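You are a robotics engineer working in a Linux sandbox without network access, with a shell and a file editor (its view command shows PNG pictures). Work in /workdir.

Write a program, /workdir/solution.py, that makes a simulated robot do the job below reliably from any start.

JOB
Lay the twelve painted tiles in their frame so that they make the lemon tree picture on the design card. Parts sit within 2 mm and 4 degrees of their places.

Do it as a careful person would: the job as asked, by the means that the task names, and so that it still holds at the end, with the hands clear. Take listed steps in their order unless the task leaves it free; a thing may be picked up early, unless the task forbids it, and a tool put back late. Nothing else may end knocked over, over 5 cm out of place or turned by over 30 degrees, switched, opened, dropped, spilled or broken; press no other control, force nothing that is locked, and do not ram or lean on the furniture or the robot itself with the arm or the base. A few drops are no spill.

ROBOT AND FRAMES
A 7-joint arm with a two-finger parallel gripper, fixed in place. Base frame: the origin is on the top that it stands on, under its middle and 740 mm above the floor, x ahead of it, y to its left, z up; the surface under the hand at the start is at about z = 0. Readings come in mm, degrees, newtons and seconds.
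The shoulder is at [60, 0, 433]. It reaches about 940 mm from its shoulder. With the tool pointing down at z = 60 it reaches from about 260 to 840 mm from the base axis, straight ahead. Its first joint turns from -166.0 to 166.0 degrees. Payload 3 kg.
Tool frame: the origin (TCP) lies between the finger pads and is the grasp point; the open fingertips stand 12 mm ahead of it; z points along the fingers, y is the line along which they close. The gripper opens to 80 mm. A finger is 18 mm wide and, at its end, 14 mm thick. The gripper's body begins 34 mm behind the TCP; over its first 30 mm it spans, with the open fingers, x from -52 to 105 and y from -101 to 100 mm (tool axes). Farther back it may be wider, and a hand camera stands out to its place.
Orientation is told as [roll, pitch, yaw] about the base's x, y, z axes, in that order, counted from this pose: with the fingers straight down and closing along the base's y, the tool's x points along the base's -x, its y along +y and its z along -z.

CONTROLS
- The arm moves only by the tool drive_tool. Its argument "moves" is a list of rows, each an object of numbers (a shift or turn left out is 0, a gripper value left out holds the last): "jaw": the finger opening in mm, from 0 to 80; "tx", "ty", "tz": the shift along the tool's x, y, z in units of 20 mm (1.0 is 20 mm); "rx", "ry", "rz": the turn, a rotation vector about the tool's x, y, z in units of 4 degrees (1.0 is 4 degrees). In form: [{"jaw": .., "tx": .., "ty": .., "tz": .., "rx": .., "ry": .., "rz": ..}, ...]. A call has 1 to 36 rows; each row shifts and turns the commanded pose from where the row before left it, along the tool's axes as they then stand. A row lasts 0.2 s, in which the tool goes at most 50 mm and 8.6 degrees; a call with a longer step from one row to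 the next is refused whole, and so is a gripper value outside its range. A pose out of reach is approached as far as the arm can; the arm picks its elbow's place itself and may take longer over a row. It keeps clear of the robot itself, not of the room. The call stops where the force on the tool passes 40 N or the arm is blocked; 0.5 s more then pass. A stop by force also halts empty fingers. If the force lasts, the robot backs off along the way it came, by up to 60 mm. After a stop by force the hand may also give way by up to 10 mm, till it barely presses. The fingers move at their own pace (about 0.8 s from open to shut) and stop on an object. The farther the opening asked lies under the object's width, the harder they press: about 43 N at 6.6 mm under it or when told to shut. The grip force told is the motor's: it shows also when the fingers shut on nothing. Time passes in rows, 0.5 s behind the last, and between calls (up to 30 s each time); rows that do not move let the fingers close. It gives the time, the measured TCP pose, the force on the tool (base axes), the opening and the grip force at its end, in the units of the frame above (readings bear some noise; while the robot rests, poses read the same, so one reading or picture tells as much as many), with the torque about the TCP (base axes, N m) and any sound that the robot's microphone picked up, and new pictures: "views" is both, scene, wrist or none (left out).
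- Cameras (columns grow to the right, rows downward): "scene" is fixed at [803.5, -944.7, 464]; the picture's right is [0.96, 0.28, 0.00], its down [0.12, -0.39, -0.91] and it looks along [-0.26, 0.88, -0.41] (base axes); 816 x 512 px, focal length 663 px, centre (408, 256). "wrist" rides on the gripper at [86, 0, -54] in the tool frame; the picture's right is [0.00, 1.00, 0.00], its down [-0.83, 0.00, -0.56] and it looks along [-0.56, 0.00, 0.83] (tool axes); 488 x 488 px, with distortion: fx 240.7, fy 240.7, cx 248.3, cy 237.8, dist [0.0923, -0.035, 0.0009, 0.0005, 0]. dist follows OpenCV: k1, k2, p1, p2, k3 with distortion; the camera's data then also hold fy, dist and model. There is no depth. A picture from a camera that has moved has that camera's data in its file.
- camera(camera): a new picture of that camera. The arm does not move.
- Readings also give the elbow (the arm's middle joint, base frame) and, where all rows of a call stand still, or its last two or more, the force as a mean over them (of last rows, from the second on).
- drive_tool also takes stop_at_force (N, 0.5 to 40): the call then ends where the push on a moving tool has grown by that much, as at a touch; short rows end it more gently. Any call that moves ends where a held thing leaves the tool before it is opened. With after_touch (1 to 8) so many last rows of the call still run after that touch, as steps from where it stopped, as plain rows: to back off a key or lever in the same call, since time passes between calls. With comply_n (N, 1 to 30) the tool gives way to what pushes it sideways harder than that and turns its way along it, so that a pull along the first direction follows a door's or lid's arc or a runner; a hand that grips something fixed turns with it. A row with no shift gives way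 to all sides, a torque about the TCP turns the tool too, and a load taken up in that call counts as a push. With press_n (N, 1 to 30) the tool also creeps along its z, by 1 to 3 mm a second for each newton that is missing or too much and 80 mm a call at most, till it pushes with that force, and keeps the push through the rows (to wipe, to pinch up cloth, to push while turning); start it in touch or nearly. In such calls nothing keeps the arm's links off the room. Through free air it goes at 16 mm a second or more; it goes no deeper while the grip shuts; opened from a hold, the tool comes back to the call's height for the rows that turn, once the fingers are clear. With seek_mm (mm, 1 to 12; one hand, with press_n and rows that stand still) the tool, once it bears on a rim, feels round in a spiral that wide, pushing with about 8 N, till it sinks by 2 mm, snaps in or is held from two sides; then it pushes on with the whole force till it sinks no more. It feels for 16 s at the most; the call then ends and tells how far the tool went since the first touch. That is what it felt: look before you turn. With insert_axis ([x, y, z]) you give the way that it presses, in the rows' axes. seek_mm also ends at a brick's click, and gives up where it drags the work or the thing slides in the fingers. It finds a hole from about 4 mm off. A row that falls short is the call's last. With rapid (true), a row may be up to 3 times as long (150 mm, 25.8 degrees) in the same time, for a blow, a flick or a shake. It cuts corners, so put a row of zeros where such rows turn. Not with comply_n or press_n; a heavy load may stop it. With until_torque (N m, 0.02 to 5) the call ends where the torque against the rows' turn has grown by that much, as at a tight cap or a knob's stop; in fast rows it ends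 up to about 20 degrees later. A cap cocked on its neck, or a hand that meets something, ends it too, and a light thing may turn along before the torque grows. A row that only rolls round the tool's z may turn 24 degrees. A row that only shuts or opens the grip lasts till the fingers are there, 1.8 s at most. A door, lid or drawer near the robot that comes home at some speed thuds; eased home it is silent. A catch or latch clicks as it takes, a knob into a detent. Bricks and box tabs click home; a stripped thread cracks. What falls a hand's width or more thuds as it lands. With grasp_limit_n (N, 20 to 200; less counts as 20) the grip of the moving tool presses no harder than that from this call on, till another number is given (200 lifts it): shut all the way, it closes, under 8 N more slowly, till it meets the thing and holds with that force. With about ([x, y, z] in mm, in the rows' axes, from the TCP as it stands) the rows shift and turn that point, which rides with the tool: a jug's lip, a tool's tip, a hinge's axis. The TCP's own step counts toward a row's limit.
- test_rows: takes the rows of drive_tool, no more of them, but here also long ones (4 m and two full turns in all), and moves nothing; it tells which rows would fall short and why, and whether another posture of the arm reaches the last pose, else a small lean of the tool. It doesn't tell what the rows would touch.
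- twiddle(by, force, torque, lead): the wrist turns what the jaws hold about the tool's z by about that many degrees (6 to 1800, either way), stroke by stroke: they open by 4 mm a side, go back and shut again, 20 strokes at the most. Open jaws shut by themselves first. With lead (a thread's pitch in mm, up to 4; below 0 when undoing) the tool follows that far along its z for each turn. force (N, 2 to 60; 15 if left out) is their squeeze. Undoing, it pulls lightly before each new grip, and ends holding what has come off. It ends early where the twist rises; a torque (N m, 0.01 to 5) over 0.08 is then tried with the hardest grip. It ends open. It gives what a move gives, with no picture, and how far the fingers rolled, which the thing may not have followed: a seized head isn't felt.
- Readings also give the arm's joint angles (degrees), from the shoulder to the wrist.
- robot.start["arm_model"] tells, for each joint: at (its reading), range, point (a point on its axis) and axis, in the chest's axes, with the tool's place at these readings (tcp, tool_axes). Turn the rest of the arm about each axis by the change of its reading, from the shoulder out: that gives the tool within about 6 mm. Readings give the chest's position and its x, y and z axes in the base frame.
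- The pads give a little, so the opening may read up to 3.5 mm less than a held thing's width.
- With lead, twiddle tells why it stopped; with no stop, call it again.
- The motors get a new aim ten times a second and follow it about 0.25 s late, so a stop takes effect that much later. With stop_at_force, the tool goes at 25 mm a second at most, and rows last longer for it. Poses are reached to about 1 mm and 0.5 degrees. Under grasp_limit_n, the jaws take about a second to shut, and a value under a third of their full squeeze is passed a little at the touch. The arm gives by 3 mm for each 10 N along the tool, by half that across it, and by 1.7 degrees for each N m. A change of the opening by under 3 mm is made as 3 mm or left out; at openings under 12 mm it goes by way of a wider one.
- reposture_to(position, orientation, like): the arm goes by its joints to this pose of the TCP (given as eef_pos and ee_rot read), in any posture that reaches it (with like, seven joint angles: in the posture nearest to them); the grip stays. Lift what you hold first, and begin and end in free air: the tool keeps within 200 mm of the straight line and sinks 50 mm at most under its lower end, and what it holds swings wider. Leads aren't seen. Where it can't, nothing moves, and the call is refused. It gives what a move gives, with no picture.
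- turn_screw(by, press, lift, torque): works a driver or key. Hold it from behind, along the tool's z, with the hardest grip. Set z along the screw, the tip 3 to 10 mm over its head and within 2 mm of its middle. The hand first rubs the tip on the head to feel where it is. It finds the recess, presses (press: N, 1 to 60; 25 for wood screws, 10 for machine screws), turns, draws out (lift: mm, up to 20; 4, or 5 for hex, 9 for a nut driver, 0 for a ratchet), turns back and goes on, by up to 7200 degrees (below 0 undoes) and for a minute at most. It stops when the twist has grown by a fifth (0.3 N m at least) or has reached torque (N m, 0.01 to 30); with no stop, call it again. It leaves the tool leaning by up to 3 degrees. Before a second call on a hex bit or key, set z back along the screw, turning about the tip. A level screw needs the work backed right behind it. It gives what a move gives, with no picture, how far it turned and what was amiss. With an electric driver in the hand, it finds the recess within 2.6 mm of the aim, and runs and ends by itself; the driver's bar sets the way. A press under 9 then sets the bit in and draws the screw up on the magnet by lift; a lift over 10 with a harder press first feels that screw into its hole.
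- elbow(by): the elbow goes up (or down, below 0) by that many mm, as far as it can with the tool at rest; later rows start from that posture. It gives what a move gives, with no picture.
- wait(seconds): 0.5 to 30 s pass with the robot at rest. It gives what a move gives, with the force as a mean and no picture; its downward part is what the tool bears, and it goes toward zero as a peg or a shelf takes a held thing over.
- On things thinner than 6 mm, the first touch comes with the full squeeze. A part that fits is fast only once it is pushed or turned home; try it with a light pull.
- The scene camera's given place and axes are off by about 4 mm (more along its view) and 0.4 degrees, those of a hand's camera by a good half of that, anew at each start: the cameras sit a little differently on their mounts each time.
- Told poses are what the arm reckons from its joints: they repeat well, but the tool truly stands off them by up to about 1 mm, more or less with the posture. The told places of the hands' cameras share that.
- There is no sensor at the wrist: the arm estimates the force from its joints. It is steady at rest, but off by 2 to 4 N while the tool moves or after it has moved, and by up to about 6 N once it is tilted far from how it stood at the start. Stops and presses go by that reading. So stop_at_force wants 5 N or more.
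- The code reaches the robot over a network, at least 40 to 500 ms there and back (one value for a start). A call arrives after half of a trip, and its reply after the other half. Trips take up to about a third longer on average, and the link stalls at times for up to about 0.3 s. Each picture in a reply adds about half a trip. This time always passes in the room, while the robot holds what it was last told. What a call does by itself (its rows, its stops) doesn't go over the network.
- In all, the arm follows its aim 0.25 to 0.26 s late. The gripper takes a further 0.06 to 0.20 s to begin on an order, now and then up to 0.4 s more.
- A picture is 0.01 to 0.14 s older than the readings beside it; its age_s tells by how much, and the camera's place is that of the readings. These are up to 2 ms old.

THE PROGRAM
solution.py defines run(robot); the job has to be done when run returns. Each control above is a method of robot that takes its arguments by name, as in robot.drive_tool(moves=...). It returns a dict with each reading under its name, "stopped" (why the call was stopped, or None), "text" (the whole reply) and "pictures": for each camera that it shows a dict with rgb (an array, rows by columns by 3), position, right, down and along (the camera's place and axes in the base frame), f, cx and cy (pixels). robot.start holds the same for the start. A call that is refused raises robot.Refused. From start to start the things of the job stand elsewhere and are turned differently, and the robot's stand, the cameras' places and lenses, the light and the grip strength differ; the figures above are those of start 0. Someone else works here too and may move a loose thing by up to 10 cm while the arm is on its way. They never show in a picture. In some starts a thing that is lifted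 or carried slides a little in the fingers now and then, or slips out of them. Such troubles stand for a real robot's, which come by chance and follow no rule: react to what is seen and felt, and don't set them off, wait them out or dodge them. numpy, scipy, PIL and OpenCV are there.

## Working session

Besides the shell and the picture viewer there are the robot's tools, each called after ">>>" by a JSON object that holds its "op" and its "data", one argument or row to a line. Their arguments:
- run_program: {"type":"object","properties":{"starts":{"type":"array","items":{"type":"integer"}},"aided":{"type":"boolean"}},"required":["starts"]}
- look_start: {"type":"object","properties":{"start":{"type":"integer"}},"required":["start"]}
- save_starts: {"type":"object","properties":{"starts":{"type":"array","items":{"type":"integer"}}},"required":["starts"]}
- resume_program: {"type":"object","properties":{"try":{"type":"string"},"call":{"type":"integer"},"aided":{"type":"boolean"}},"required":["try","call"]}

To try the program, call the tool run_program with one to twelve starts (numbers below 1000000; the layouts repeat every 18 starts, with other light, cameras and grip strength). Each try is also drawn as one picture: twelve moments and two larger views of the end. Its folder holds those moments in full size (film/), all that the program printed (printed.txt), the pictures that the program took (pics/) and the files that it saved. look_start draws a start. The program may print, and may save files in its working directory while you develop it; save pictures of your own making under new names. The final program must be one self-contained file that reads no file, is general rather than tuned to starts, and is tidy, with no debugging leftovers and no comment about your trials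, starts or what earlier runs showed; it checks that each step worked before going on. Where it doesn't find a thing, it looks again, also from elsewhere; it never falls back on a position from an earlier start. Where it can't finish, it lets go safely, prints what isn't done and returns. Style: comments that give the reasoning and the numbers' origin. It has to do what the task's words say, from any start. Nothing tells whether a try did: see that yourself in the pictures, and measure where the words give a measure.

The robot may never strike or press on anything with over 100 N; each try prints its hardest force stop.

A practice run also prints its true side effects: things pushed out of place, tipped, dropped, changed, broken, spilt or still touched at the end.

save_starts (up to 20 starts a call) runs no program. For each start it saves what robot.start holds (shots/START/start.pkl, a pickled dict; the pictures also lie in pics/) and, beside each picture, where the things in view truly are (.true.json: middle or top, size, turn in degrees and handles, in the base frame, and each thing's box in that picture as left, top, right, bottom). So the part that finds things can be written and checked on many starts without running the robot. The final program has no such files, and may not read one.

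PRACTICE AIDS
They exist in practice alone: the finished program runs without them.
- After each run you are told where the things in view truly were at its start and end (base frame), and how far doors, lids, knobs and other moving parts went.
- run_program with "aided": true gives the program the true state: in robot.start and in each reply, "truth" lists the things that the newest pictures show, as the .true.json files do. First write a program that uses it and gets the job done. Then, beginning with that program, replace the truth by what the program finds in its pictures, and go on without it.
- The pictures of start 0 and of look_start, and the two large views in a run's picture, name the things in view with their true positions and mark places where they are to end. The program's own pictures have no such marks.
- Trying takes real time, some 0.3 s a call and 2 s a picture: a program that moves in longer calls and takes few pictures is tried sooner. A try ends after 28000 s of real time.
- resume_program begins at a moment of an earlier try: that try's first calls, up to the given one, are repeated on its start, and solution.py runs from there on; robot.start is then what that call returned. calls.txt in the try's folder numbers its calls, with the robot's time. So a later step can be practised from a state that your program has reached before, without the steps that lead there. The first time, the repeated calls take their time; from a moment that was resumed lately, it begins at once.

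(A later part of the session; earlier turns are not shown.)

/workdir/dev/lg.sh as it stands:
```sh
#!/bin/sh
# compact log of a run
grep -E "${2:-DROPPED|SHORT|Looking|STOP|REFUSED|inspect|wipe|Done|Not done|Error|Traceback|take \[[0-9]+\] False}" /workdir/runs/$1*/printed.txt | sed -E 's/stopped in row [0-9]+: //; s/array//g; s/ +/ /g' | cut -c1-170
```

```bash
cd /workdir; sed -n 1,260p src/e_job.py
```

```text
# ---------------------------------------------------------------------------------------------
# The job
# ---------------------------------------------------------------------------------------------

PATIENCE = 8        # how often one way of handling one tile is tried


class Trouble(Exception):
    """A step did not go as planned, so what is known of the table may be out of date."""


class Job:
    def __init__(self, robot):
        self.arm = Arm(robot)
        self.table = Table()
        self.scene = View(robot.start["pictures"]["scene"])
        self.card_in_scene = None
        self.calibrated = False
        self.held = None        # (cell, the tile's pose in the hand's axes)
        self.attempts = collections.Counter()

    # Moving and looking

    def go(self, goal, jaw=None, then=()):
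        """Bring the hand to goal round the obstacles, if it can then go on through the poses then.

        If it cannot, nothing moves and the answer is False.
        """
        goal = unwound(goal)
        points = hand_points(max(self.arm.jaw, jaw or 0.0), self.held and self.held[1])
        route = find_route(self.arm.aim, goal, points, self.table.solids(self.held and self.held[0]))
        if route is None or not self.arm.can_follow(route + [unwound(pose) for pose in then]):
            return False
        if not self.arm.move(route, 30.0 if self.held else 45.0, jaw):
            raise Trouble("a move was stopped")
        return True

    def seen_past(self, view, but=None):
        """The view without what the fingers, the stand's plate, the card and fallen tiles hide."""
        table = self.table
        hulls = [PLATE.corners] + [tile_hull(table.loose[cell]) for cell in table.astray() if cell != but]
        if view.hand is not None:
            hulls += finger_hulls(view.hand, view.jaw)
        return view.without(hulls + ([] if table.card is None else [card_hull(table.card)]))

    def look_at(self, target, distance, direction=-UP, yaw=None):
        """A picture of the target from the best place within reach, or None if there is none."""
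        poses, flaws = viewpoints(target[:3], distance, direction)
        good = possible(poses, hand_points(80.0), self.table.solids(), 15.0)
        costs = flaws + [0.3 * effort(self.arm.aim, pose) if yaw is None else 4.0 * abs(pose[5] - yaw)
                         for pose in poses]
        cameras = poses[:, :3] + axes(poses) @ CAMERA
        sight_lines = np.linspace(cameras, target[:3], 12, axis=1)[:, :-2]
        good &= room(sight_lines, STAND if self.table.card is None else self.table.tall_solids()) > 5.0
        if any(self.go(pose, 80.0) for pose in poses[good][np.argsort(costs[good])][:12]):
            return self.arm.look()
        return None

    def straighten(self):
        """Set the arm straight if it has wound itself up.

        It shares each turn of the hand between joints 5 and 7, so joint 5 swings by up to
        70 degrees, and it creeps further with time. Reposturing takes no heed of the room,
        so it is done over the card's height.
        """
        arm = self.arm
        if abs(arm.joints[4] - 0.43 * (bearing(arm.pose) - arm.pose[5] + 45.0)) < 45.0:
            return
        home = level(*(SHOULDER + 450.0 * heading(bearing(arm.pose)))[:2], CARD_HEIGHT + 110.0, arm.pose[5])
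        if self.go(home):
            arm.unwind()
            self.go(level(*home[:3], bearing(home) + 45.0))
            arm.unwind()

    # Finding the things

    def read_card(self):
        """Find the card and read the twelve faces off it from close by."""
        table = self.table
        table.card = self.card_in_scene = find_card(self.scene)
        if table.card is None:
            self.search_card()
        for distance, down in ((300.0, 1.4), (350.0, 1.4), (420.0, 0.8)):
            view = self.look_at(table.card, distance, unit(heading(table.card[5] + 90.0) - down * UP))
            view = view and view.without(finger_hulls(view.hand, view.jaw))
            card = view and find_card(view)
            if card is not None:
                card, share = fit_card(view, card, (30, 30, 30, 3, 3, 10))
                faces, seen = read_design(view, card)
                table.card = card_pose(*card[:2], card[5])
                if share > 0.6 and seen > 0.98:
                    table.faces = faces
                    return
        self.scene = self.arm.look_over()
        raise Trouble("the card could not be read")

    def search_card(self):
        """Look round from above the card's height, with both cameras."""
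        if self.arm.pose[2] < CARD_HEIGHT + 75.0:
            self.arm.move([raised(self.arm.aim, CARD_HEIGHT + 75.0 - self.arm.pose[2])], 10.0, stop_at_force=8.0)
        for turn, yaw in itertools.product((0, 50, -50, 100, -100), (0, 90, 180, -90)):
            if self.go(level(*(SHOULDER + 420.0 * heading(turn))[:2], CARD_HEIGHT + 110.0, turn + yaw), 80.0):
                self.scene = self.arm.look_over()
                self.card_in_scene = find_card(self.scene)
                self.table.card = find_card(self.arm.look()) if self.card_in_scene is None else self.card_in_scene
                if self.table.card is not None:
                    return
        raise Trouble("no card was found")

    def watch_card(self):
        """The card is the one tall thing in the arm's way, so follow it if someone has moved it."""
        self.scene = self.arm.look_over()
        before = self.card_in_scene
        if before is not None and fit_card(self.scene, before, (1, 1, 1, 0, 0, 0.3))[1] > 0.4:
            return
        now = find_card(self.scene)
        if now is not None and (before is None or apart(now, before) > 20.0):
            if before is not None:
                self.table.card = self.table.card + (now - before) * (1, 1, 0, 0, 0, 1)
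            self.card_in_scene = now

    def find_frame(self, view):
        """Measure the frame where it was, or else wherever the picture shows it."""
        table = self.table
        frame = None if table.frame is None else measure_frame(view, table.frame, table.laid_faces())
        if frame is None:
            guess, score = spot_frame(view, view.middle_on_table(), 900.0, table.laid)
            if score > 0.2:
                frame = measure_frame(view, self.upright(guess), table.laid_faces())
        if frame is not None:
            table.frame = frame
        return frame is not None

    def upright(self, frame):
        """The frame has no top or bottom. The picture is laid with its top on the card's side."""
        before = self.table.card if self.table.frame is None else self.table.frame
        return level(*frame[:3], before[5] + wrap(frame[5] - before[5], 180.0))

    def calibrate(self):
        """Find the error of the hand camera's told place, from the frame seen in three turns."""
        table = self.table
        views, frames = [], []
        for yaw in sorted(bearing(table.frame) + np.array([-50.0, 45.0, 140.0]), key=lambda y: abs(y - self.arm.pose[5])):
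            view = self.look_at(table.frame, 210.0, yaw=yaw)
            view = view and self.seen_past(view)
            if view is None or not self.find_frame(view):
                raise Trouble("the frame was not where it had been")
            views.append(view)
            frames.append(table.frame)
        edges = [lattice_edges(view, frame, CELLS, 1.2) for view, frame in zip(views, frames)]

        def misses(x):
            for view in views:
                view.place(compose(view.hand, x[6:]))
            return np.concatenate([edge.misses(x[:6]) for edge in edges])

        # The mount is said to be off by about 2 mm and 0.25 degrees. The edges are sharp to a
        # fraction of a pixel, but all edges of a view share the arm's error, hence their low weight.
        x = fit(lambda x: misses(x) / 3.0, np.r_[level(*table.frame[:2], RIB_Z, table.frame[5]), self.arm.mount],
                (10, 10, 0, 0, 0, 5, 3, 3, 3, 0.2, 0.2, 0.2), rounds=15, step=0.05)
        if np.percentile(np.abs(misses(x)), 80) > 1.5:
            raise Trouble("the views of the frame disagree")
        table.frame, self.arm.mount, self.calibrated = x[:6], x[6:], True

    def locate(self, view, cell, near):
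        """Measure a tile at the pose near, or within a hand's width of it, and note it."""
        table = self.table
        view, face = self.seen_past(view, cell), table.faces[cell]

        def guesses():
            yield near
            for height in (TILE_THICK, SEATED_Z + 6.0):
                yield from spot_tiles(view, table.faces, [cell], near, 280.0, height)[cell]

        tile = measure_tile(view, face, guesses(), ANYHOW, FOUND)
        if tile is None:
            tile = measure_tile(view, face, [near], ANYHOW)
        if tile is not None:
            table.note_tile(cell, tile)
        return tile

    def inspect(self, cell, rough):
        """Look closely at a tile that may not be lying flat.

        From straight above it shows at any slant; squarely from one side, it is measured best.
        """
        table, arm = self.table, self.arm
        table.forget(cell)
        rough = level(*rough[:2], SEATED_Z, rough[5])
        view = self.look_at(rough, 190.0)
        tile = rough if view is None else self.locate(view, cell, rough)
        if tile is None or cell in table.loose and cell not in table.astray():
            return
        poses = unwound([level(*tile[:2], SEATED_Z + 55.0, tile[5] + turn) for turn in (0, 90, 180, 270)])
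        poses = poses[possible(poses, hand_points(80.0), table.solids(), 5.0)]
        if any(shows_face(pose, tile) and self.go(pose, 80.0)
               for pose in sorted(poses, key=lambda pose: effort(arm.aim, pose))):
            view = arm.look()
            self.find_frame(self.seen_past(view))
            self.locate(view, cell, tile)

    def search_tiles(self, view):
        """Look for the missing tiles in a picture from high up."""
        table = self.table
        clear, missing = self.seen_past(view), table.missing()
        spots = spot_tiles(clear, table.faces, missing, view.middle_on_table(), 900.0) if missing else {}
        for cell, guesses in spots.items():
            tile = measure_tile(clear, table.faces[cell], guesses, FLAT, FOUND)
            if tile is None:
                tile = measure_tile(clear, table.faces[cell], guesses[:2], ANYHOW, FOUND)
            if tile is not None:
                others = [tile_solid(other) for other in table.loose.values()]
                table.loose[cell] = tile
                if cell in table.astray() or room(to_base(tile, TILE_POINTS), others) < -4.0:
                    self.inspect(cell, tile)
                else:
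                    table.ground += list(tile_hull(tile)[:, :2])

    def check_tiles(self, view):
        """See whether the known tiles that a picture from high up shows are still there."""
        table = self.table
        for cell, tile in [(cell, table.seat(cell)) for cell in table.laid] + list(table.loose.items()):
            clear = self.seen_past(view, cell)
            if in_sight(clear, tile) and view.coarseness(tile) < 2.4:
                now = measure_tile(clear, table.faces[cell], [tile], FLAT)
                if now is None or apart(now, tile) > 4.0:
                    if table.on_frame(tile):
                        self.inspect(cell, tile)
                    else:
                        table.forget(cell)

    def take_stock(self, target):
        """Look the table over from high up, first at target, till frame and tiles are found."""
        table = self.table
        places = grid(1800.0, 1800.0, 30.0) + SHOULDER * (1, 1, 0)
        reach = np.linalg.norm(places[..., :2] - SHOULDER[:2], axis=-1)
        unseen = (reach > 100.0) & (reach < 900.0)
        frame_seen, hints = False, None
        for _ in range(14):
            self.straighten()
            view = self.look_at(level(*target[:2], 0.0, 0.0), 380.0)
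            unseen &= np.linalg.norm(places - (*target[:2], 0.0), axis=-1) > 70.0
            if view is not None:
                frame_seen = self.find_frame(self.seen_past(view)) or frame_seen
                # A missing tile may be lying on a known one, so it is looked for first.
                self.search_tiles(view)
                missing = table.missing()
                self.check_tiles(view)
                if table.missing() != missing:
                    self.search_tiles(view)
                view = self.seen_past(view)
                # Only a place with a whole tile's room of picture round it counts as seen.
                clear = cv2.erode(view.sample(places)[1].astype(np.uint8), np.ones((3, 3), np.uint8)) > 0
                unseen &= ~(clear & (np.linalg.norm(places - view.origin, axis=-1) < 520.0))
            if frame_seen and not table.missing():
                break
            # Next comes the unseen place that is nearest to the frame or that the scene camera hints at.
            hints = self.scene_hints() if hints is None else hints
            middle = target if table.frame is None else table.frame
            promise = np.exp(-np.sum((places - middle[:3]) ** 2, -1) / 300.0 ** 2)
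```

```bash
cd /workdir; sed -n 260,510p src/e_job.py; cat src/z_debug.py; cat dev/show.py
```

```text
            promise = np.exp(-np.sum((places - middle[:3]) ** 2, -1) / 300.0 ** 2)
            for cell in table.missing() + ["frame"] * (not frame_seen):
                for rank, hint in enumerate(hints.get(cell, ())):
                    promise += 30.0 / 3 ** rank * np.exp(-np.sum((places - hint[:3]) ** 2, -1) / 40.0 ** 2)
            promise = blur(promise * unseen, 4.0) * unseen
            if promise.max() < 0.01:
                break
            target = places[np.unravel_index(promise.argmax(), promise.shape)]
        if not frame_seen:
            raise Trouble("the frame was not found")
        table.ground += list(frame_solid(table.frame).corners[:, :2]) + [table.card[:2]]

    def scene_hints(self):
        """Where the scene camera seems to show the frame and the missing tiles."""
        self.scene = self.arm.look_over()
        view = self.seen_past(self.scene)
        frame = spot_frame(view, SHOULDER + (300.0, 0.0, 0.0), 1800.0, self.table.laid)[0]
        missing = self.table.missing()
        return {"frame": [frame], **(spot_tiles(view, self.table.faces, missing, frame, 1200.0) if missing else {})}

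    # Handling the tiles

    def take(self, cell, grip):
        """From over a tile: look at it once more and grip it. False if the plan no longer fits."""
        arm, table = self.arm, self.table
        before = table.loose[cell]
        if shows_face(arm.pose, before) and self.locate(arm.look(), cell, before) is None:
            raise Trouble(f"tile {cell + 1} is not where it was")
        if cell in table.laid:
            return False
        change, goal = relative(before, table.loose[cell]), unwound(compose(table.loose[cell], grip))
        if apart(goal, arm.pose) > 15.0 or abs(goal[5] - arm.pose[5]) > 15.0 or abs(change[2]) > 4.0 \
                or slope(change) > 4.0 or not table.can_come_down(cell, goal):
            return False
        if not arm.move([raised(goal, TILE_THICK + 7.0)], 15.0) or arm.feel(goal, 1.0) and arm.pose[2] > goal[2] + 1.0:
            raise Trouble(f"the fingers met something beside tile {cell + 1}")
        arm.set_jaw(0.0)
        if abs(arm.jaw - (TILE - 1.0)) > 2.5:   # the pads give by 1 mm
            raise Trouble(f"the grip on tile {cell + 1} failed")
        self.held = cell, relative(raised(goal, arm.pose[2] - goal[2]), table.loose.pop(cell))
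        if not arm.move([raised(goal, HOVER)], 15.0):
            raise Trouble(f"tile {cell + 1} did not come up")
        return True

    def let_go(self):
        """Open the fingers just enough, so that they push nothing aside, and draw up."""
        self.arm.set_jaw(TILE + 6.0)
        self.held = None
        self.arm.move([raised(self.arm.aim, HOVER)], 12.0)

    def put_in(self, cell, grip):
        """Carry the held tile to its pocket, let it in, and see whether it lies there."""
        arm, table = self.arm, self.table
        for tries in range(5):
            hover = table.hover(cell, grip)
            if hover is None or not self.go(hover):
                raise Trouble(f"the pocket of tile {cell + 1} is out of reach")
            view = arm.look()
            tile = measure_tile(view, table.faces[cell], [compose(view.hand, self.held[1])], ANYHOW)
            if tile is None:
                raise Trouble(f"tile {cell + 1} is not in the fingers as it should be")
            held = relative(view.hand, tile)
            # Unless it has slipped, the height at which it was taken tells best where its underside is.
            if slope(held) < 2.0 and abs(held[2] - self.held[1][2]) < 2.0:
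                held[2:5] = self.held[1][2], 0.0, 0.0
            self.held = cell, held
            if slope(held) > 5.0:
                raise Trouble(f"tile {cell + 1} has tipped in the fingers")
            before = table.frame
            if not self.find_frame(self.seen_past(view).without([tile_hull(tile)])):
                raise Trouble("the frame is not where it was")
            if apart(before, table.frame) > 10.0 or abs(before[5] - table.frame[5]) > 4.0:
                continue
            seat = table.seat(cell)
            goal = unwound(compose(level(*seat[:2], SEATED_Z, seat[5]), inverse(held)))
            if not arm.move([raised(goal, SAFE_Z - FLOOR_Z)], 15.0):
                raise Trouble("a move was stopped")
            arm.feel(raised(goal, -2.0), 9.0, 1.5)
            # Its underside has to be under the ribs' tops, which the arm tells to about 1 mm. If it
            # stops about there again, it is let go: the pocket's bevel leads it in, or a nudge will.
            if FLOOR_Z + arm.pose[2] - goal[2] < RIB_Z - 0.3 + tries:
                break
            arm.move([raised(arm.aim, 20.0)], 10.0)
        else:
            raise Trouble(f"tile {cell + 1} does not go into its pocket")
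        self.let_go()
        if self.locate(arm.look(), cell, seat) is None:
            raise Trouble(f"tile {cell + 1} is not in its pocket")

    def put_down(self, spot):
        """Set the held tile down at a free spot. False if the hand cannot get there."""
        cell, held = self.held
        goal = setting_down(spot, held)
        if not self.go(raised(goal, HOVER), then=[goal]):
            return False
        if not self.arm.move([raised(goal, SAFE_Z)], 15.0):
            raise Trouble("a move was stopped")
        self.arm.feel(raised(goal, -4.0), 12.0)
        self.table.loose[cell] = spot
        self.let_go()
        return True

    def slide(self, cell, touch, shift):
        """From over a tile: press on it with the shut fingers and draw it along."""
        arm, table = self.arm, self.table
        tile = table.loose[cell]
        play = 3.5 + 14.0 * np.tan(np.radians(slope(tile)))     # on a slope, the tips' edge touches first
        if not arm.feel(raised(touch, -6.0), 6.0 + play) or abs(arm.pose[2] - touch[2]) > play:
            raise Trouble(f"the fingers did not come down on tile {cell + 1}")
        arm.wipe(shift)
        table.loose[cell] = shifted(tile, (arm.pose - touch)[:3] * (1, 1, 0))
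        arm.move([raised(arm.aim, HOVER)], 15.0)

    # Choosing what to do

    def lay_one(self):
        """Lay that tile which is quickest and safest to lay. False if none can be."""
        table = self.table
        plans = []
        for cell in set(table.loose) - set(table.astray()):
            for grip in table.ways_to_lay(cell, table.loose[cell]):
                pick, tried = unwound(compose(table.loose[cell], grip)), self.attempts[cell, grip[5]]
                cost = effort(self.arm.aim, pick) + effort(pick, table.hover(cell, grip))
                # A deeper grip is worth a detour, and so is one that has not failed before.
                if tried < PATIENCE:
                    plans.append((cost + 80.0 * grip[2] + 150.0 * tried, cell, grip, pick))
        for _, cell, grip, pick in sorted(plans, key=lambda plan: plan[0]):
            if self.go(raised(pick, HOVER), OPEN_JAW, then=[pick]):
                self.attempts[cell, grip[5]] += 1
                if self.take(cell, grip):
                    self.put_in(cell, grip)
                return True
        return False

    def nudge_one(self):
        """Draw a tile that has an edge on a rib into its pocket. False if there is none."""
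        table = self.table
        for cell in table.astray():
            tile, seat = table.loose[cell], table.seat(cell)
            if apart(tile, seat) > 20.0 or abs(wrap(tile[5] - seat[5])) > 10.0 or self.attempts[cell, "nudge"] > 2:
                continue
            # It leans into the pocket, so downhill is the way, and its face has moved that way already.
            lean = axes(tile)[:, 2] * (1, 1, 0)
            shift = (seat[:3] - tile[:3]) * (1, 1, 0) + TILE_THICK * lean + 1.5 * unit(lean + 1e-6)
            for touch in table.touches(cell, tile, shift):
                if self.go(raised(touch, HOVER), 0.0, then=[touch]):
                    self.attempts[cell, "nudge"] += 1
                    self.slide(cell, touch, shift)
                    self.inspect(cell, seat)
                    return True
        return False

    def slide_one(self, stages):
        """Draw a tile that cannot be taken where it lies to a better place. False if none can be."""
        table = self.table
        for cell in sorted(table.loose, key=lambda cell: apart(table.loose[cell], table.frame)):
            if cell in table.astray() or self.attempts[cell, "slide"] >= PATIENCE:
                continue
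            for touch, shift in itertools.islice(table.slides(cell, table.loose[cell], stages), 40):
                if self.go(raised(touch, HOVER), 0.0, then=[touch, shifted(touch, shift)]):
                    self.attempts[cell, "slide"] += 1
                    self.slide(cell, touch, shift)
                    return True
        return False

    def shift_one(self, cells):
        """Set a tile down elsewhere, if it cannot be laid from where it is. False if none can be."""
        table = self.table
        for cell in [cell for cell in cells if self.attempts[cell, "shift"] < PATIENCE]:
            for hold, spot in itertools.islice(table.stopovers(cell), 12):
                pick = compose(table.loose[cell], hold)
                if self.go(raised(pick, HOVER), OPEN_JAW, then=[pick]):
                    self.attempts[cell, "shift"] += 1
                    if self.take(cell, hold) and not self.put_down(spot):
                        raise Trouble(f"tile {cell + 1} could not be set down")
                    return True
        return False

    def step(self):
        """Do the next thing that brings the picture on. False if there is nothing more to do."""
        self.straighten()
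        # A fallen tile comes first, for it is in the way of the others.
        return (self.nudge_one() or self.shift_one(self.table.astray()) or self.lay_one()
                or self.slide_one(1) or self.shift_one(list(self.table.loose)) or self.slide_one(2))

    def recover(self):
        """Leave the hand empty and clear of the table, whatever has happened."""
        arm, table = self.arm, self.table
        if self.held:
            arm.set_jaw(0.0)
        if arm.pose[2] < TIP + HOVER:
            arm.move([raised(arm.aim, TIP + HOVER + 5.0 - arm.pose[2])], 12.0)
        if not self.held:
            return
        cell, held = self.held
        tile = compose(arm.pose, held)
        if arm.jaw < TILE - 8.0:    # it has slipped out
            self.held = None
            self.inspect(cell, tile)
        elif not any(table.can_come_down(cell, setting_down(spot, held), 3.0) and self.put_down(spot)
                     for spot in table.free_spots(cell, tile)):
            arm.feel(raised(arm.aim, TIP - arm.pose[2]))    # there is no better place than under the hand
            self.let_go()

    def prepare(self):
        table = self.table
        if table.faces is None:
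            self.read_card()
        if table.frame is None:
            guess = spot_frame(self.seen_past(self.scene), SHOULDER + (300.0, 0.0, 0.0), 1800.0)[0]
            self.take_stock(guess)
        if not self.calibrated:
            self.calibrate()

    def work(self):
        """Lay tiles until a last look from above shows them all, or nothing more can be done."""
        table = self.table
        doubt = None    # where things may have changed since they were last seen
        for _ in range(40):
            try:
                self.recover()
                if doubt is not None and table.frame is not None:
                    self.watch_card()
                    self.take_stock(doubt)
                self.prepare()
                while self.step():
                    self.watch_card()
                self.take_stock(table.frame)
                if len(table.laid) == len(CELLS) or not self.step():
                    return
                doubt = table.frame
            except (Trouble, self.arm.robot.Refused) as trouble:
                print(f"Looking again: {trouble}.")
                doubt = self.arm.pose
        with contextlib.suppress(Trouble, self.arm.robot.Refused):
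            self.recover()


def run(robot):
    job = Job(robot)
    job.work()
    left = [cell + 1 for cell in CELLS if cell not in job.table.laid]
    print(f"Not done: tiles {left} (counted row by row) are not in their places." if left
          else "Done: all twelve tiles lie in the frame as on the card.")


import pickle, sys
np.set_printoptions(precision=1, suppress=True, linewidth=200)
DROP = 0.0
_state = dict(t=0.0, n=0)
_take = Arm.take
def _take2(self, reply):
    _take(self, reply); _state["t"] = reply["time"]; _state["reply"] = reply
    if reply.get("stopped") and "as much as was asked" not in reply["stopped"]: print("    STOP", reply["stopped"][:75], self.pose, reply["ft_force"])
Arm.take = _take2
_look = Arm.look
def _look2(self):
    v = _look(self); _state["n"] += 1
    pickle.dump(dict(pic=v.lens, hand=v.hand, mount=self.mount, jaw=self.jaw, table=_state["job"].table.__dict__, held=_state["job"].held), open(f"v{_state['n']:03d}.pkl", "wb"))
    print(f"    [{_state['t']:.0f}s] look {_state['n']} at", self.pose, "q", np.round(self.joints).astype(int))
    return v
Arm.look = _look2
_drive = Arm.drive
def _drive2(self, poses, jaw=None, **o):
    r = _drive(self, poses, jaw, **o)
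    if not r and not o and not _state["reply"]["stopped"]: print("    SHORT", poses[-1], self.pose, np.round(self.joints), _state["reply"]["text"][:300])
    return r
Arm.drive = _drive2
_cf = Arm.can_follow
def _cf2(self, w):
    r = _cf(self, w)
    if not r: print("    REFUSED", np.array(w)[-1])
    return r
Arm.can_follow = _cf2
def _wrap(cls, name, show=lambda s, a, r: ""):
    f = getattr(cls, name)
    def g(self, *a, **k):
        r = f(self, *a, **k); print(f"  [{_state['t']:.0f}s] {name}", [x for x in a if isinstance(x, int)], r, show(self, a, r)); return r
    setattr(cls, name, g)
def _off(s, c, p):
    o = relative(s.table.seat(c), p); o[5] = wrap(o[5]); return o
_wrap(Job, "read_card", lambda s, a, r: s.table.card)
_wrap(Job, "calibrate", lambda s, a, r: (np.round(s.arm.mount, 2).tolist(), s.table.frame))
_wrap(Arm, "wipe", lambda s, a, r: (a[0], s.pose, _state["reply"]["ft_force"]))
_wrap(Arm, "feel", lambda s, a, r: (sys._getframe(2).f_code.co_name, "off", s.pose - a[0], "held", _state["job"].held and _state["job"].held[1]))
_wrap(Arm, "unwind", lambda s, a, r: np.round(s.joints))
_wrap(Job, "search_tiles", lambda s, a, r: s.table.missing())
_wrap(Job, "find_frame", lambda s, a, r: s.table.frame)
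_wrap(Job, "locate", lambda s, a, r: ("SEAT", _off(s, a[1], r)) if a[1] in s.table.laid else "ASTRAY" if a[1] in s.table.astray() else "")
_wrap(Job, "inspect", lambda s, a, r: (len(s.table.laid), {c: _off(s, c, s.table.loose[c]) for c in s.table.astray()}))
_wrap(Job, "take", lambda s, a, r: (s.arm.jaw, a[1]))
_wrap(Job, "put_down", lambda s, a, r: a[0])
_init = Job.__init__
def _init2(self, robot):
    _state["job"] = self; _state["rng"] = np.random.default_rng(int(abs(robot.start["pictures"]["scene"]["position"][0]) * 100) + SEED); _init(self, robot)
Job.__init__ = _init2
SEED = 0
_put_in = Job.put_in
def _put_in2(self, cell, grip):
    rng = _state["rng"]
    if rng.random() < DROP:
        for _ in range(20):
            kind = rng.random()
            if kind < 0.3: spot = compose(self.table.seat(cell), level(*rng.uniform(-9, 9, 2), 0, rng.uniform(-4, 4))); up = 15.0
            else: spot = compose(self.table.frame, level(*rng.uniform(-1, 1, 2) * (150, 122), 0, rng.uniform(-180, 180) if kind < 0.7 else 90 * rng.integers(4) + rng.uniform(-8, 8))); up = 0.0
            hand = raised(setting_down(spot, self.held[1]), HOVER - up)
            if self.go(hand):
                self.arm.set_jaw(62.0); print("  DROPPED", cell, relative(self.table.frame, spot)); raise Trouble("test drop")
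    _put_in(self, cell, grip)
Job.put_in = _put_in2
import sys,pickle,glob; sys.path.insert(0,'/workdir/dev')
from lib import *
from PIL import Image
np.set_printoptions(precision=1, suppress=True, linewidth=200)
def load(run,n):
    d=pickle.load(open(glob.glob(f'/workdir/runs/{run}*')[0]+f'/v{n:03d}.pkl','rb')); t=Table(); t.__dict__.update(d['table'])
    return View(d['pic'],d['hand'],d['mount'],d['jaw']),t,d
def sheet(ims,cols=3):
    while len(ims)%cols: ims.append(ims[0]*0)
    Image.fromarray(np.vstack([np.hstack(ims[i:i+cols]) for i in range(0,len(ims),cols)]).astype(np.uint8)).save('/workdir/dev/t.png')
if __name__=='__main__':
    ims=[];run=None
    for a in sys.argv[1:]:
        if '_' in a: run=a; continue
        im=load(run,int(a))[2]['pic']['rgb'][:440].copy(); cv2.putText(im,f'{run} {a}',(4,14),0,0.5,(255,255,255),1); ims.append(im)
    sheet(ims,min(3,len(ims)))
```

```bash
cd /workdir; dev/lg.sh 017_start9; echo; tail -70 runs/017_start9/printed.txt | cut -c1-200; ls runs/017_start9 | grep -v pkl
```

```text
 [97s] take [0] False (64.4, ([ 0. , 0. , 3.3, 0. , 0. , 90. ]))
 DROPPED 2 [-38.2 50.4 0. 0. 0. 0.3]
Looking again: test drop.
 [187s] inspect [2] None (4, {2: ([-67.4, -7.8, 7.4, 0.1, 9. , -1.8])})
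 DROPPED 7 [136.3 28.8 -0. 0. 0. -57.5]
Looking again: test drop.
 [226s] inspect [7] None (4, {2: ([-67.2, -7.1, 7.4, -0. , 9. , -1.9]), 7: ([ 59.3, 35.9, 4.9, -26.3, 10.1, -72.2])})
 DROPPED 7 [12.5 71.8 -0. -0. 0. 38.8]
Looking again: test drop.
 [293s] inspect [7] None (4, {2: ([-67.7, -8. , 7.5, -0.1, 9. , -1.8]), 7: ([-72.2, 65.4, 9.3, 12.9, 8.1, 42.2])})
 DROPPED 7 [-31.6 -93.8 -0. -0. 0. -4.9]
Looking again: test drop.
 [350s] inspect [7] None (4, {2: ([-68. , -7.4, 7.5, -0.1, 9. , -1.9])})
 [410s] inspect [2] None (4, {2: ([-68.1, -7.8, 8.9, -1. , 8.5, -3.4])})
 [482s] wipe [] None (([-56.6, 56.6, 0. ]), ([ 402.6, -646.6, 29. , -15.9, 0.2, 29.7]), [0.2, -1.4, 6.6])
 SHORT [ 401.9 -646.1 74. -15.6 0.1 29.7] [ 400.8 -643.5 66.2 -15.2 0.4 29.7] [-72. 60. 10. 88. -22. 19. -78.] time: 483.2
 [528s] wipe [] None (([155., 0., 0.]), ([ 336.1, -168.9, 28.7, -5.7, 24.5, -51.5]), [-4.6, 2.0, 7.1])
 DROPPED 6 [72.3 -7.2 -0. 0. 0. 97.4]
Looking again: test drop.
 [560s] inspect [6] None (6, {2: ([-67.9, -7.3, 9.1, -1. , 8.6, -3.3]), 6: ([ 45.4, -3.8, 8.5, 10.2, 8.7, 107. ])})
 [796s] wipe [] None (([ -0., -115., 0.]), ([ 95. , -322.9, 26.8, -0.1, -15.3, 95.7]), [0.3, 3.7, 7.6])
Looking again: tile 4 is not in the fingers as it should be.
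 [950s] wipe [] None (([200., 0., 0.]), ([381.8, -90.1, 28.9, -8.5, 34.4, -34. ]), [-3.6, 1.7, 7.2])
Not done: tiles [8] (counted row by row) are not in their places.

    [874s] look 89 at [ 415.7 -358.8  385.7   -0.2   -0.1  -29.9] q [-38  -4  -8 131  -1  54 -15]
  [874s] find_frame [] True [ 287.6 -365.4   18.     0.1    0.1  -85.3]
  [874s] search_tiles [] None [7]
    [878s] look 90 at [ 476.  -616.3  297.2    0.     0.2  -29.9] q [-50  44  -8  74   6  63 -29]
  [878s] find_frame [] False [ 287.6 -365.4   18.     0.1    0.1  -85.3]
  [878s] search_tiles [] None [7]
    [886s] look 91 at [ 671.3 -415.8  303.9   -1.8    9.9  134.7] q [ -52   38   22   88  -19   47 -159]
  [886s] find_frame [] False [ 287.6 -365.4   18.     0.1    0.1  -85.3]
  [886s] search_tiles [] None [7]
    [891s] look 92 at [ 465.2 -281.3  298.    -0.2   -0.1   90.1] q [ -56    2   21  138   -1   40 -124]
  [891s] find_frame [] True [ 287.3 -365.4   18.    -0.    -0.   -85.2]
  [891s] search_tiles [] None [7]
    [897s] look 93 at [ 155.5 -837.2  297.7   -2.3   19.5   89.9] q [ -87   55    6   59   -6   46 -171]
  [897s] find_frame [] False [ 287.3 -365.4   18.    -0.    -0.   -85.2]
  [897s] search_tiles [] None [7]
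  [903s] unwind [] None [ -81.  -12.   -3.  142.   -1.   50. -173.]
  [909s] unwind [] None [-81. -13.  -2. 142.  -1.  51. -44.]
    [913s] look 94 at [ 308.  -547.3   60.8    0.     0.1  -85.5] q [-64  47  -2 110   4  23  18]
  [913s] locate [3] [ 309.3 -546.8   13.1    0.     0.1  274.7] 
  [917s] feel [] False ('take', 'off', array([ 0.2, -0.2, -0.6,  0. ,  0.2, -0.2]), 'held', None)
  [920s] take [3] True (53.3, array([0. , 0. , 3.3, 0. , 0. , 0. ]))
    [923s] look 95 at [ 356.6 -497.1   61.4    0.1    0.   -85.1] q [-56  45  -2 115   5  20  23]
  [923s] find_frame [] True [ 287.8 -364.8   18.4    0.1    0.3  -85.1]
  [929s] feel [] True ('put_in', 'off', array([-0.3, -0.6,  6.7,  0.2, -0.1, -0.1]), 'held', array([  0. ,  -0. ,  -2.9,   0. ,   0. , 359.4]))
    [932s] look 96 at [ 353.5 -446.5   77.1    0.2   -0.1  -84.6] q [-54  38  -2 126   6  16  24]
  [932s] locate [3] [ 353.1 -447.3   24.6   -0.4   -0.2  -85.4] ('SEAT', array([ 0.7,  0.1, -0.2, -0.4, -0.5, -0.3]))
  [944s] feel [] True ('slide', 'off', array([-0.3, -0.5,  5.9, -0.2,  0. , -0.2]), 'held', None)
  [950s] wipe [] None (array([200.,   0.,   0.]), array([381.8, -90.1,  28.9,  -8.5,  34.4, -34. ]), [-3.6, 1.7, 7.2])
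    [956s] look 97 at [376.1 -79.9  65.   -0.2  -0.2  13.1] q [ -9  31 -11 160 -28 -12  -4]
  [956s] locate [1] [377.2 -78.8  12.3  -0.2  -0.4 283.1] 
  [960s] feel [] False ('take', 'off', array([-0.3,  0.4, -0.4,  0.2,  0.2,  0. ]), 'held', None)
  [963s] take [1] True (53.3, array([ 0. ,  0. ,  8.3,  0. ,  0. , 90. ]))
    [967s] look 98 at [ 392.1 -326.9   66.9    0.2   -0.4    4.7] q [-59  36   9 136 -31   9 -26]
  [967s] find_frame [] True [ 288.9 -364.9   18.    -0.    -0.   -85.1]
  [973s] feel [] True ('put_in', 'off', array([ 0.4,  0.4,  3.8,  0.2,  0.2, -0.1]), 'held', array([  0.3,  -0.1, -11.1,   0.8,  -0.2, 269.7]))
    [977s] look 99 at [ 343.5 -330.7   82.3    0.3    0.9    5.1] q [-63  31   8 142 -32   9 -30]
  [977s] locate [1] [ 344.3 -331.1   24.3   -0.8   -0.1  -85. ] ('SEAT', array([-0. ,  0.1, -0.4, -0.8, -0.1,  0.1]))
    [981s] look 100 at [ 231.5 -364.9  298.    -0.1   -0.2    0.1] q [-87 -13  24 154   9  38 -71]
  [981s] find_frame [] True [ 287.4 -364.6   18.     0.    -0.   -85.3]
  [981s] search_tiles [] None [7]
    [991s] look 101 at [ -34.4 -346.6  298.8    0.     0.   -29.7] q [-110  -20    5  162    3   38  -77]
  [991s] find_frame [] True [ 288.1 -363.3   18.     0.    -0.   -85.3]
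  [991s] search_tiles [] None [7]
    [996s] look 102 at [ 406.6 -502.3  384.9   -0.1    0.4  -15.2] q [-86  16  33 108 -10  60 -33]
  [996s] find_frame [] True [ 286.8 -364.9   18.     0.    -0.   -85.2]
  [996s] search_tiles [] None [7]
    [1002s] look 103 at [ 477.5 -193.8  298.1   -0.4    0.1   29.8] q [-69  -4  45 144   4  39 -58]
  [1002s] find_frame [] False [ 286.8 -364.9   18.     0.    -0.   -85.2]
  [1002s] search_tiles [] None [7]
    [1007s] look 104 at [ 445.8 -643.2  296.1    0.1    0.    29.9] q [-77  48  27  71 -22  66 -79]
  [1007s] find_frame [] True [ 286.5 -364.4   18.     0.    -0.   -85.2]
  [1007s] search_tiles [] None [7]
    [1012s] look 105 at [  94.9 -775.2  297.5   -0.1   -0.1   45.1] q [-101   54   24   58  -20   71 -125]
  [1012s] find_frame [] True [ 286.3 -363.4   18.     0.     0.   -85.4]
  [1012s] search_tiles [] None [7]
    [1018s] look 106 at [239.6 -43.9 394.    4.3  19.5   0.7] q [-65 -76  45 164  30 103 -55]
  [1018s] find_frame [] True [ 287.5 -364.9   18.     0.     0.   -85.3]
  [1018s] search_tiles [] None [7]
    [1024s] look 107 at [ 416.2 -316.3  297.5    0.1    0.2  -29.9] q [-132  -35   90  138   46   53  -44]
  [1024s] find_frame [] True [ 287.2 -365.1   18.    -0.    -0.   -85.2]
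  [1024s] search_tiles [] None [7]
    [1035s] look 108 at [ 714.4 -415.5  298.3   -0.1    0.   134.8] q [ -51   57   34   58  -29   73 -156]
  [1035s] find_frame [] False [ 287.2 -365.1   18.    -0.    -0.   -85.2]
  [1035s] search_tiles [] None [7]
    [1042s] look 109 at [-140.7 -201.3  384.3    0.    -0.2   45.3] q [-129  -48   -6  167   -5   61 -176]
  [1042s] find_frame [] True [ 286.9 -362.8   18.     0.     0.   -85.3]
  [1042s] search_tiles [] None [7]
  [1047s] unwind [] None [-130.  -12.   -5.  141.   -1.   51. -179.]
  [1053s] unwind [] None [-133.  -12.   -2.  142.   -0.   51.  -45.]
Not done: tiles [8] (counted row by row) are not in their places.
calls.txt
film
film.png
pics
printed.txt
solution.py
```

```bash
cd /workdir; python3 dev/show.py 017_start9 100 101 102 105 107 109; grep -n -A14 "DROPPED 7 \[-31" runs/017_start9/printed.txt | cut -c1-200
```

```text
119:  DROPPED 7 [-31.6 -93.8  -0.   -0.    0.   -4.9]
120-Looking again: test drop.
121-    [350s] look 36 at [ 207.7 -342.8  146.8   -0.1    0.1    0.2] q [-69  13   2 159  -3   8 -64]
122-  [350s] locate [7] None 
123-  [350s] inspect [7] None (4, {2: array([-68. ,  -7.4,   7.5,  -0.1,   9. ,  -1.9])})
124-    [354s] look 37 at [ 135.7 -342.2  297.8    0.2   -0.2   -0.3] q [-75 -21  -3 163  -1  38 -76]
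125-  [354s] find_frame [] True [ 287.7 -364.3   17.9    0.1    0.1  -85.2]
126-  [354s] search_tiles [] None [7]
127-    [365s] look 38 at [ 408.5 -345.1  298.1    0.1    0.1   -0.1] q [-58   2  13 138  -1  40 -44]
128-  [365s] find_frame [] True [ 287.5 -364.5   18.1    0.1    0.1  -85.2]
129-  [365s] search_tiles [] None [7]
130-    [369s] look 39 at [ 405.9 -411.2  386.4    0.    -0.1  -14.8] q [-59   1  10 124   0  55 -35]
131-  [369s] find_frame [] True [ 287.2 -364.9   18.6    0.1   -0.1  -85.2]
132-  [369s] search_tiles [] None [7]
133-    [372s] look 40 at [ 320.6 -329.5  298.3    0.1    0.    15.1] q [-64  -9  12 151   3  38 -69]
```

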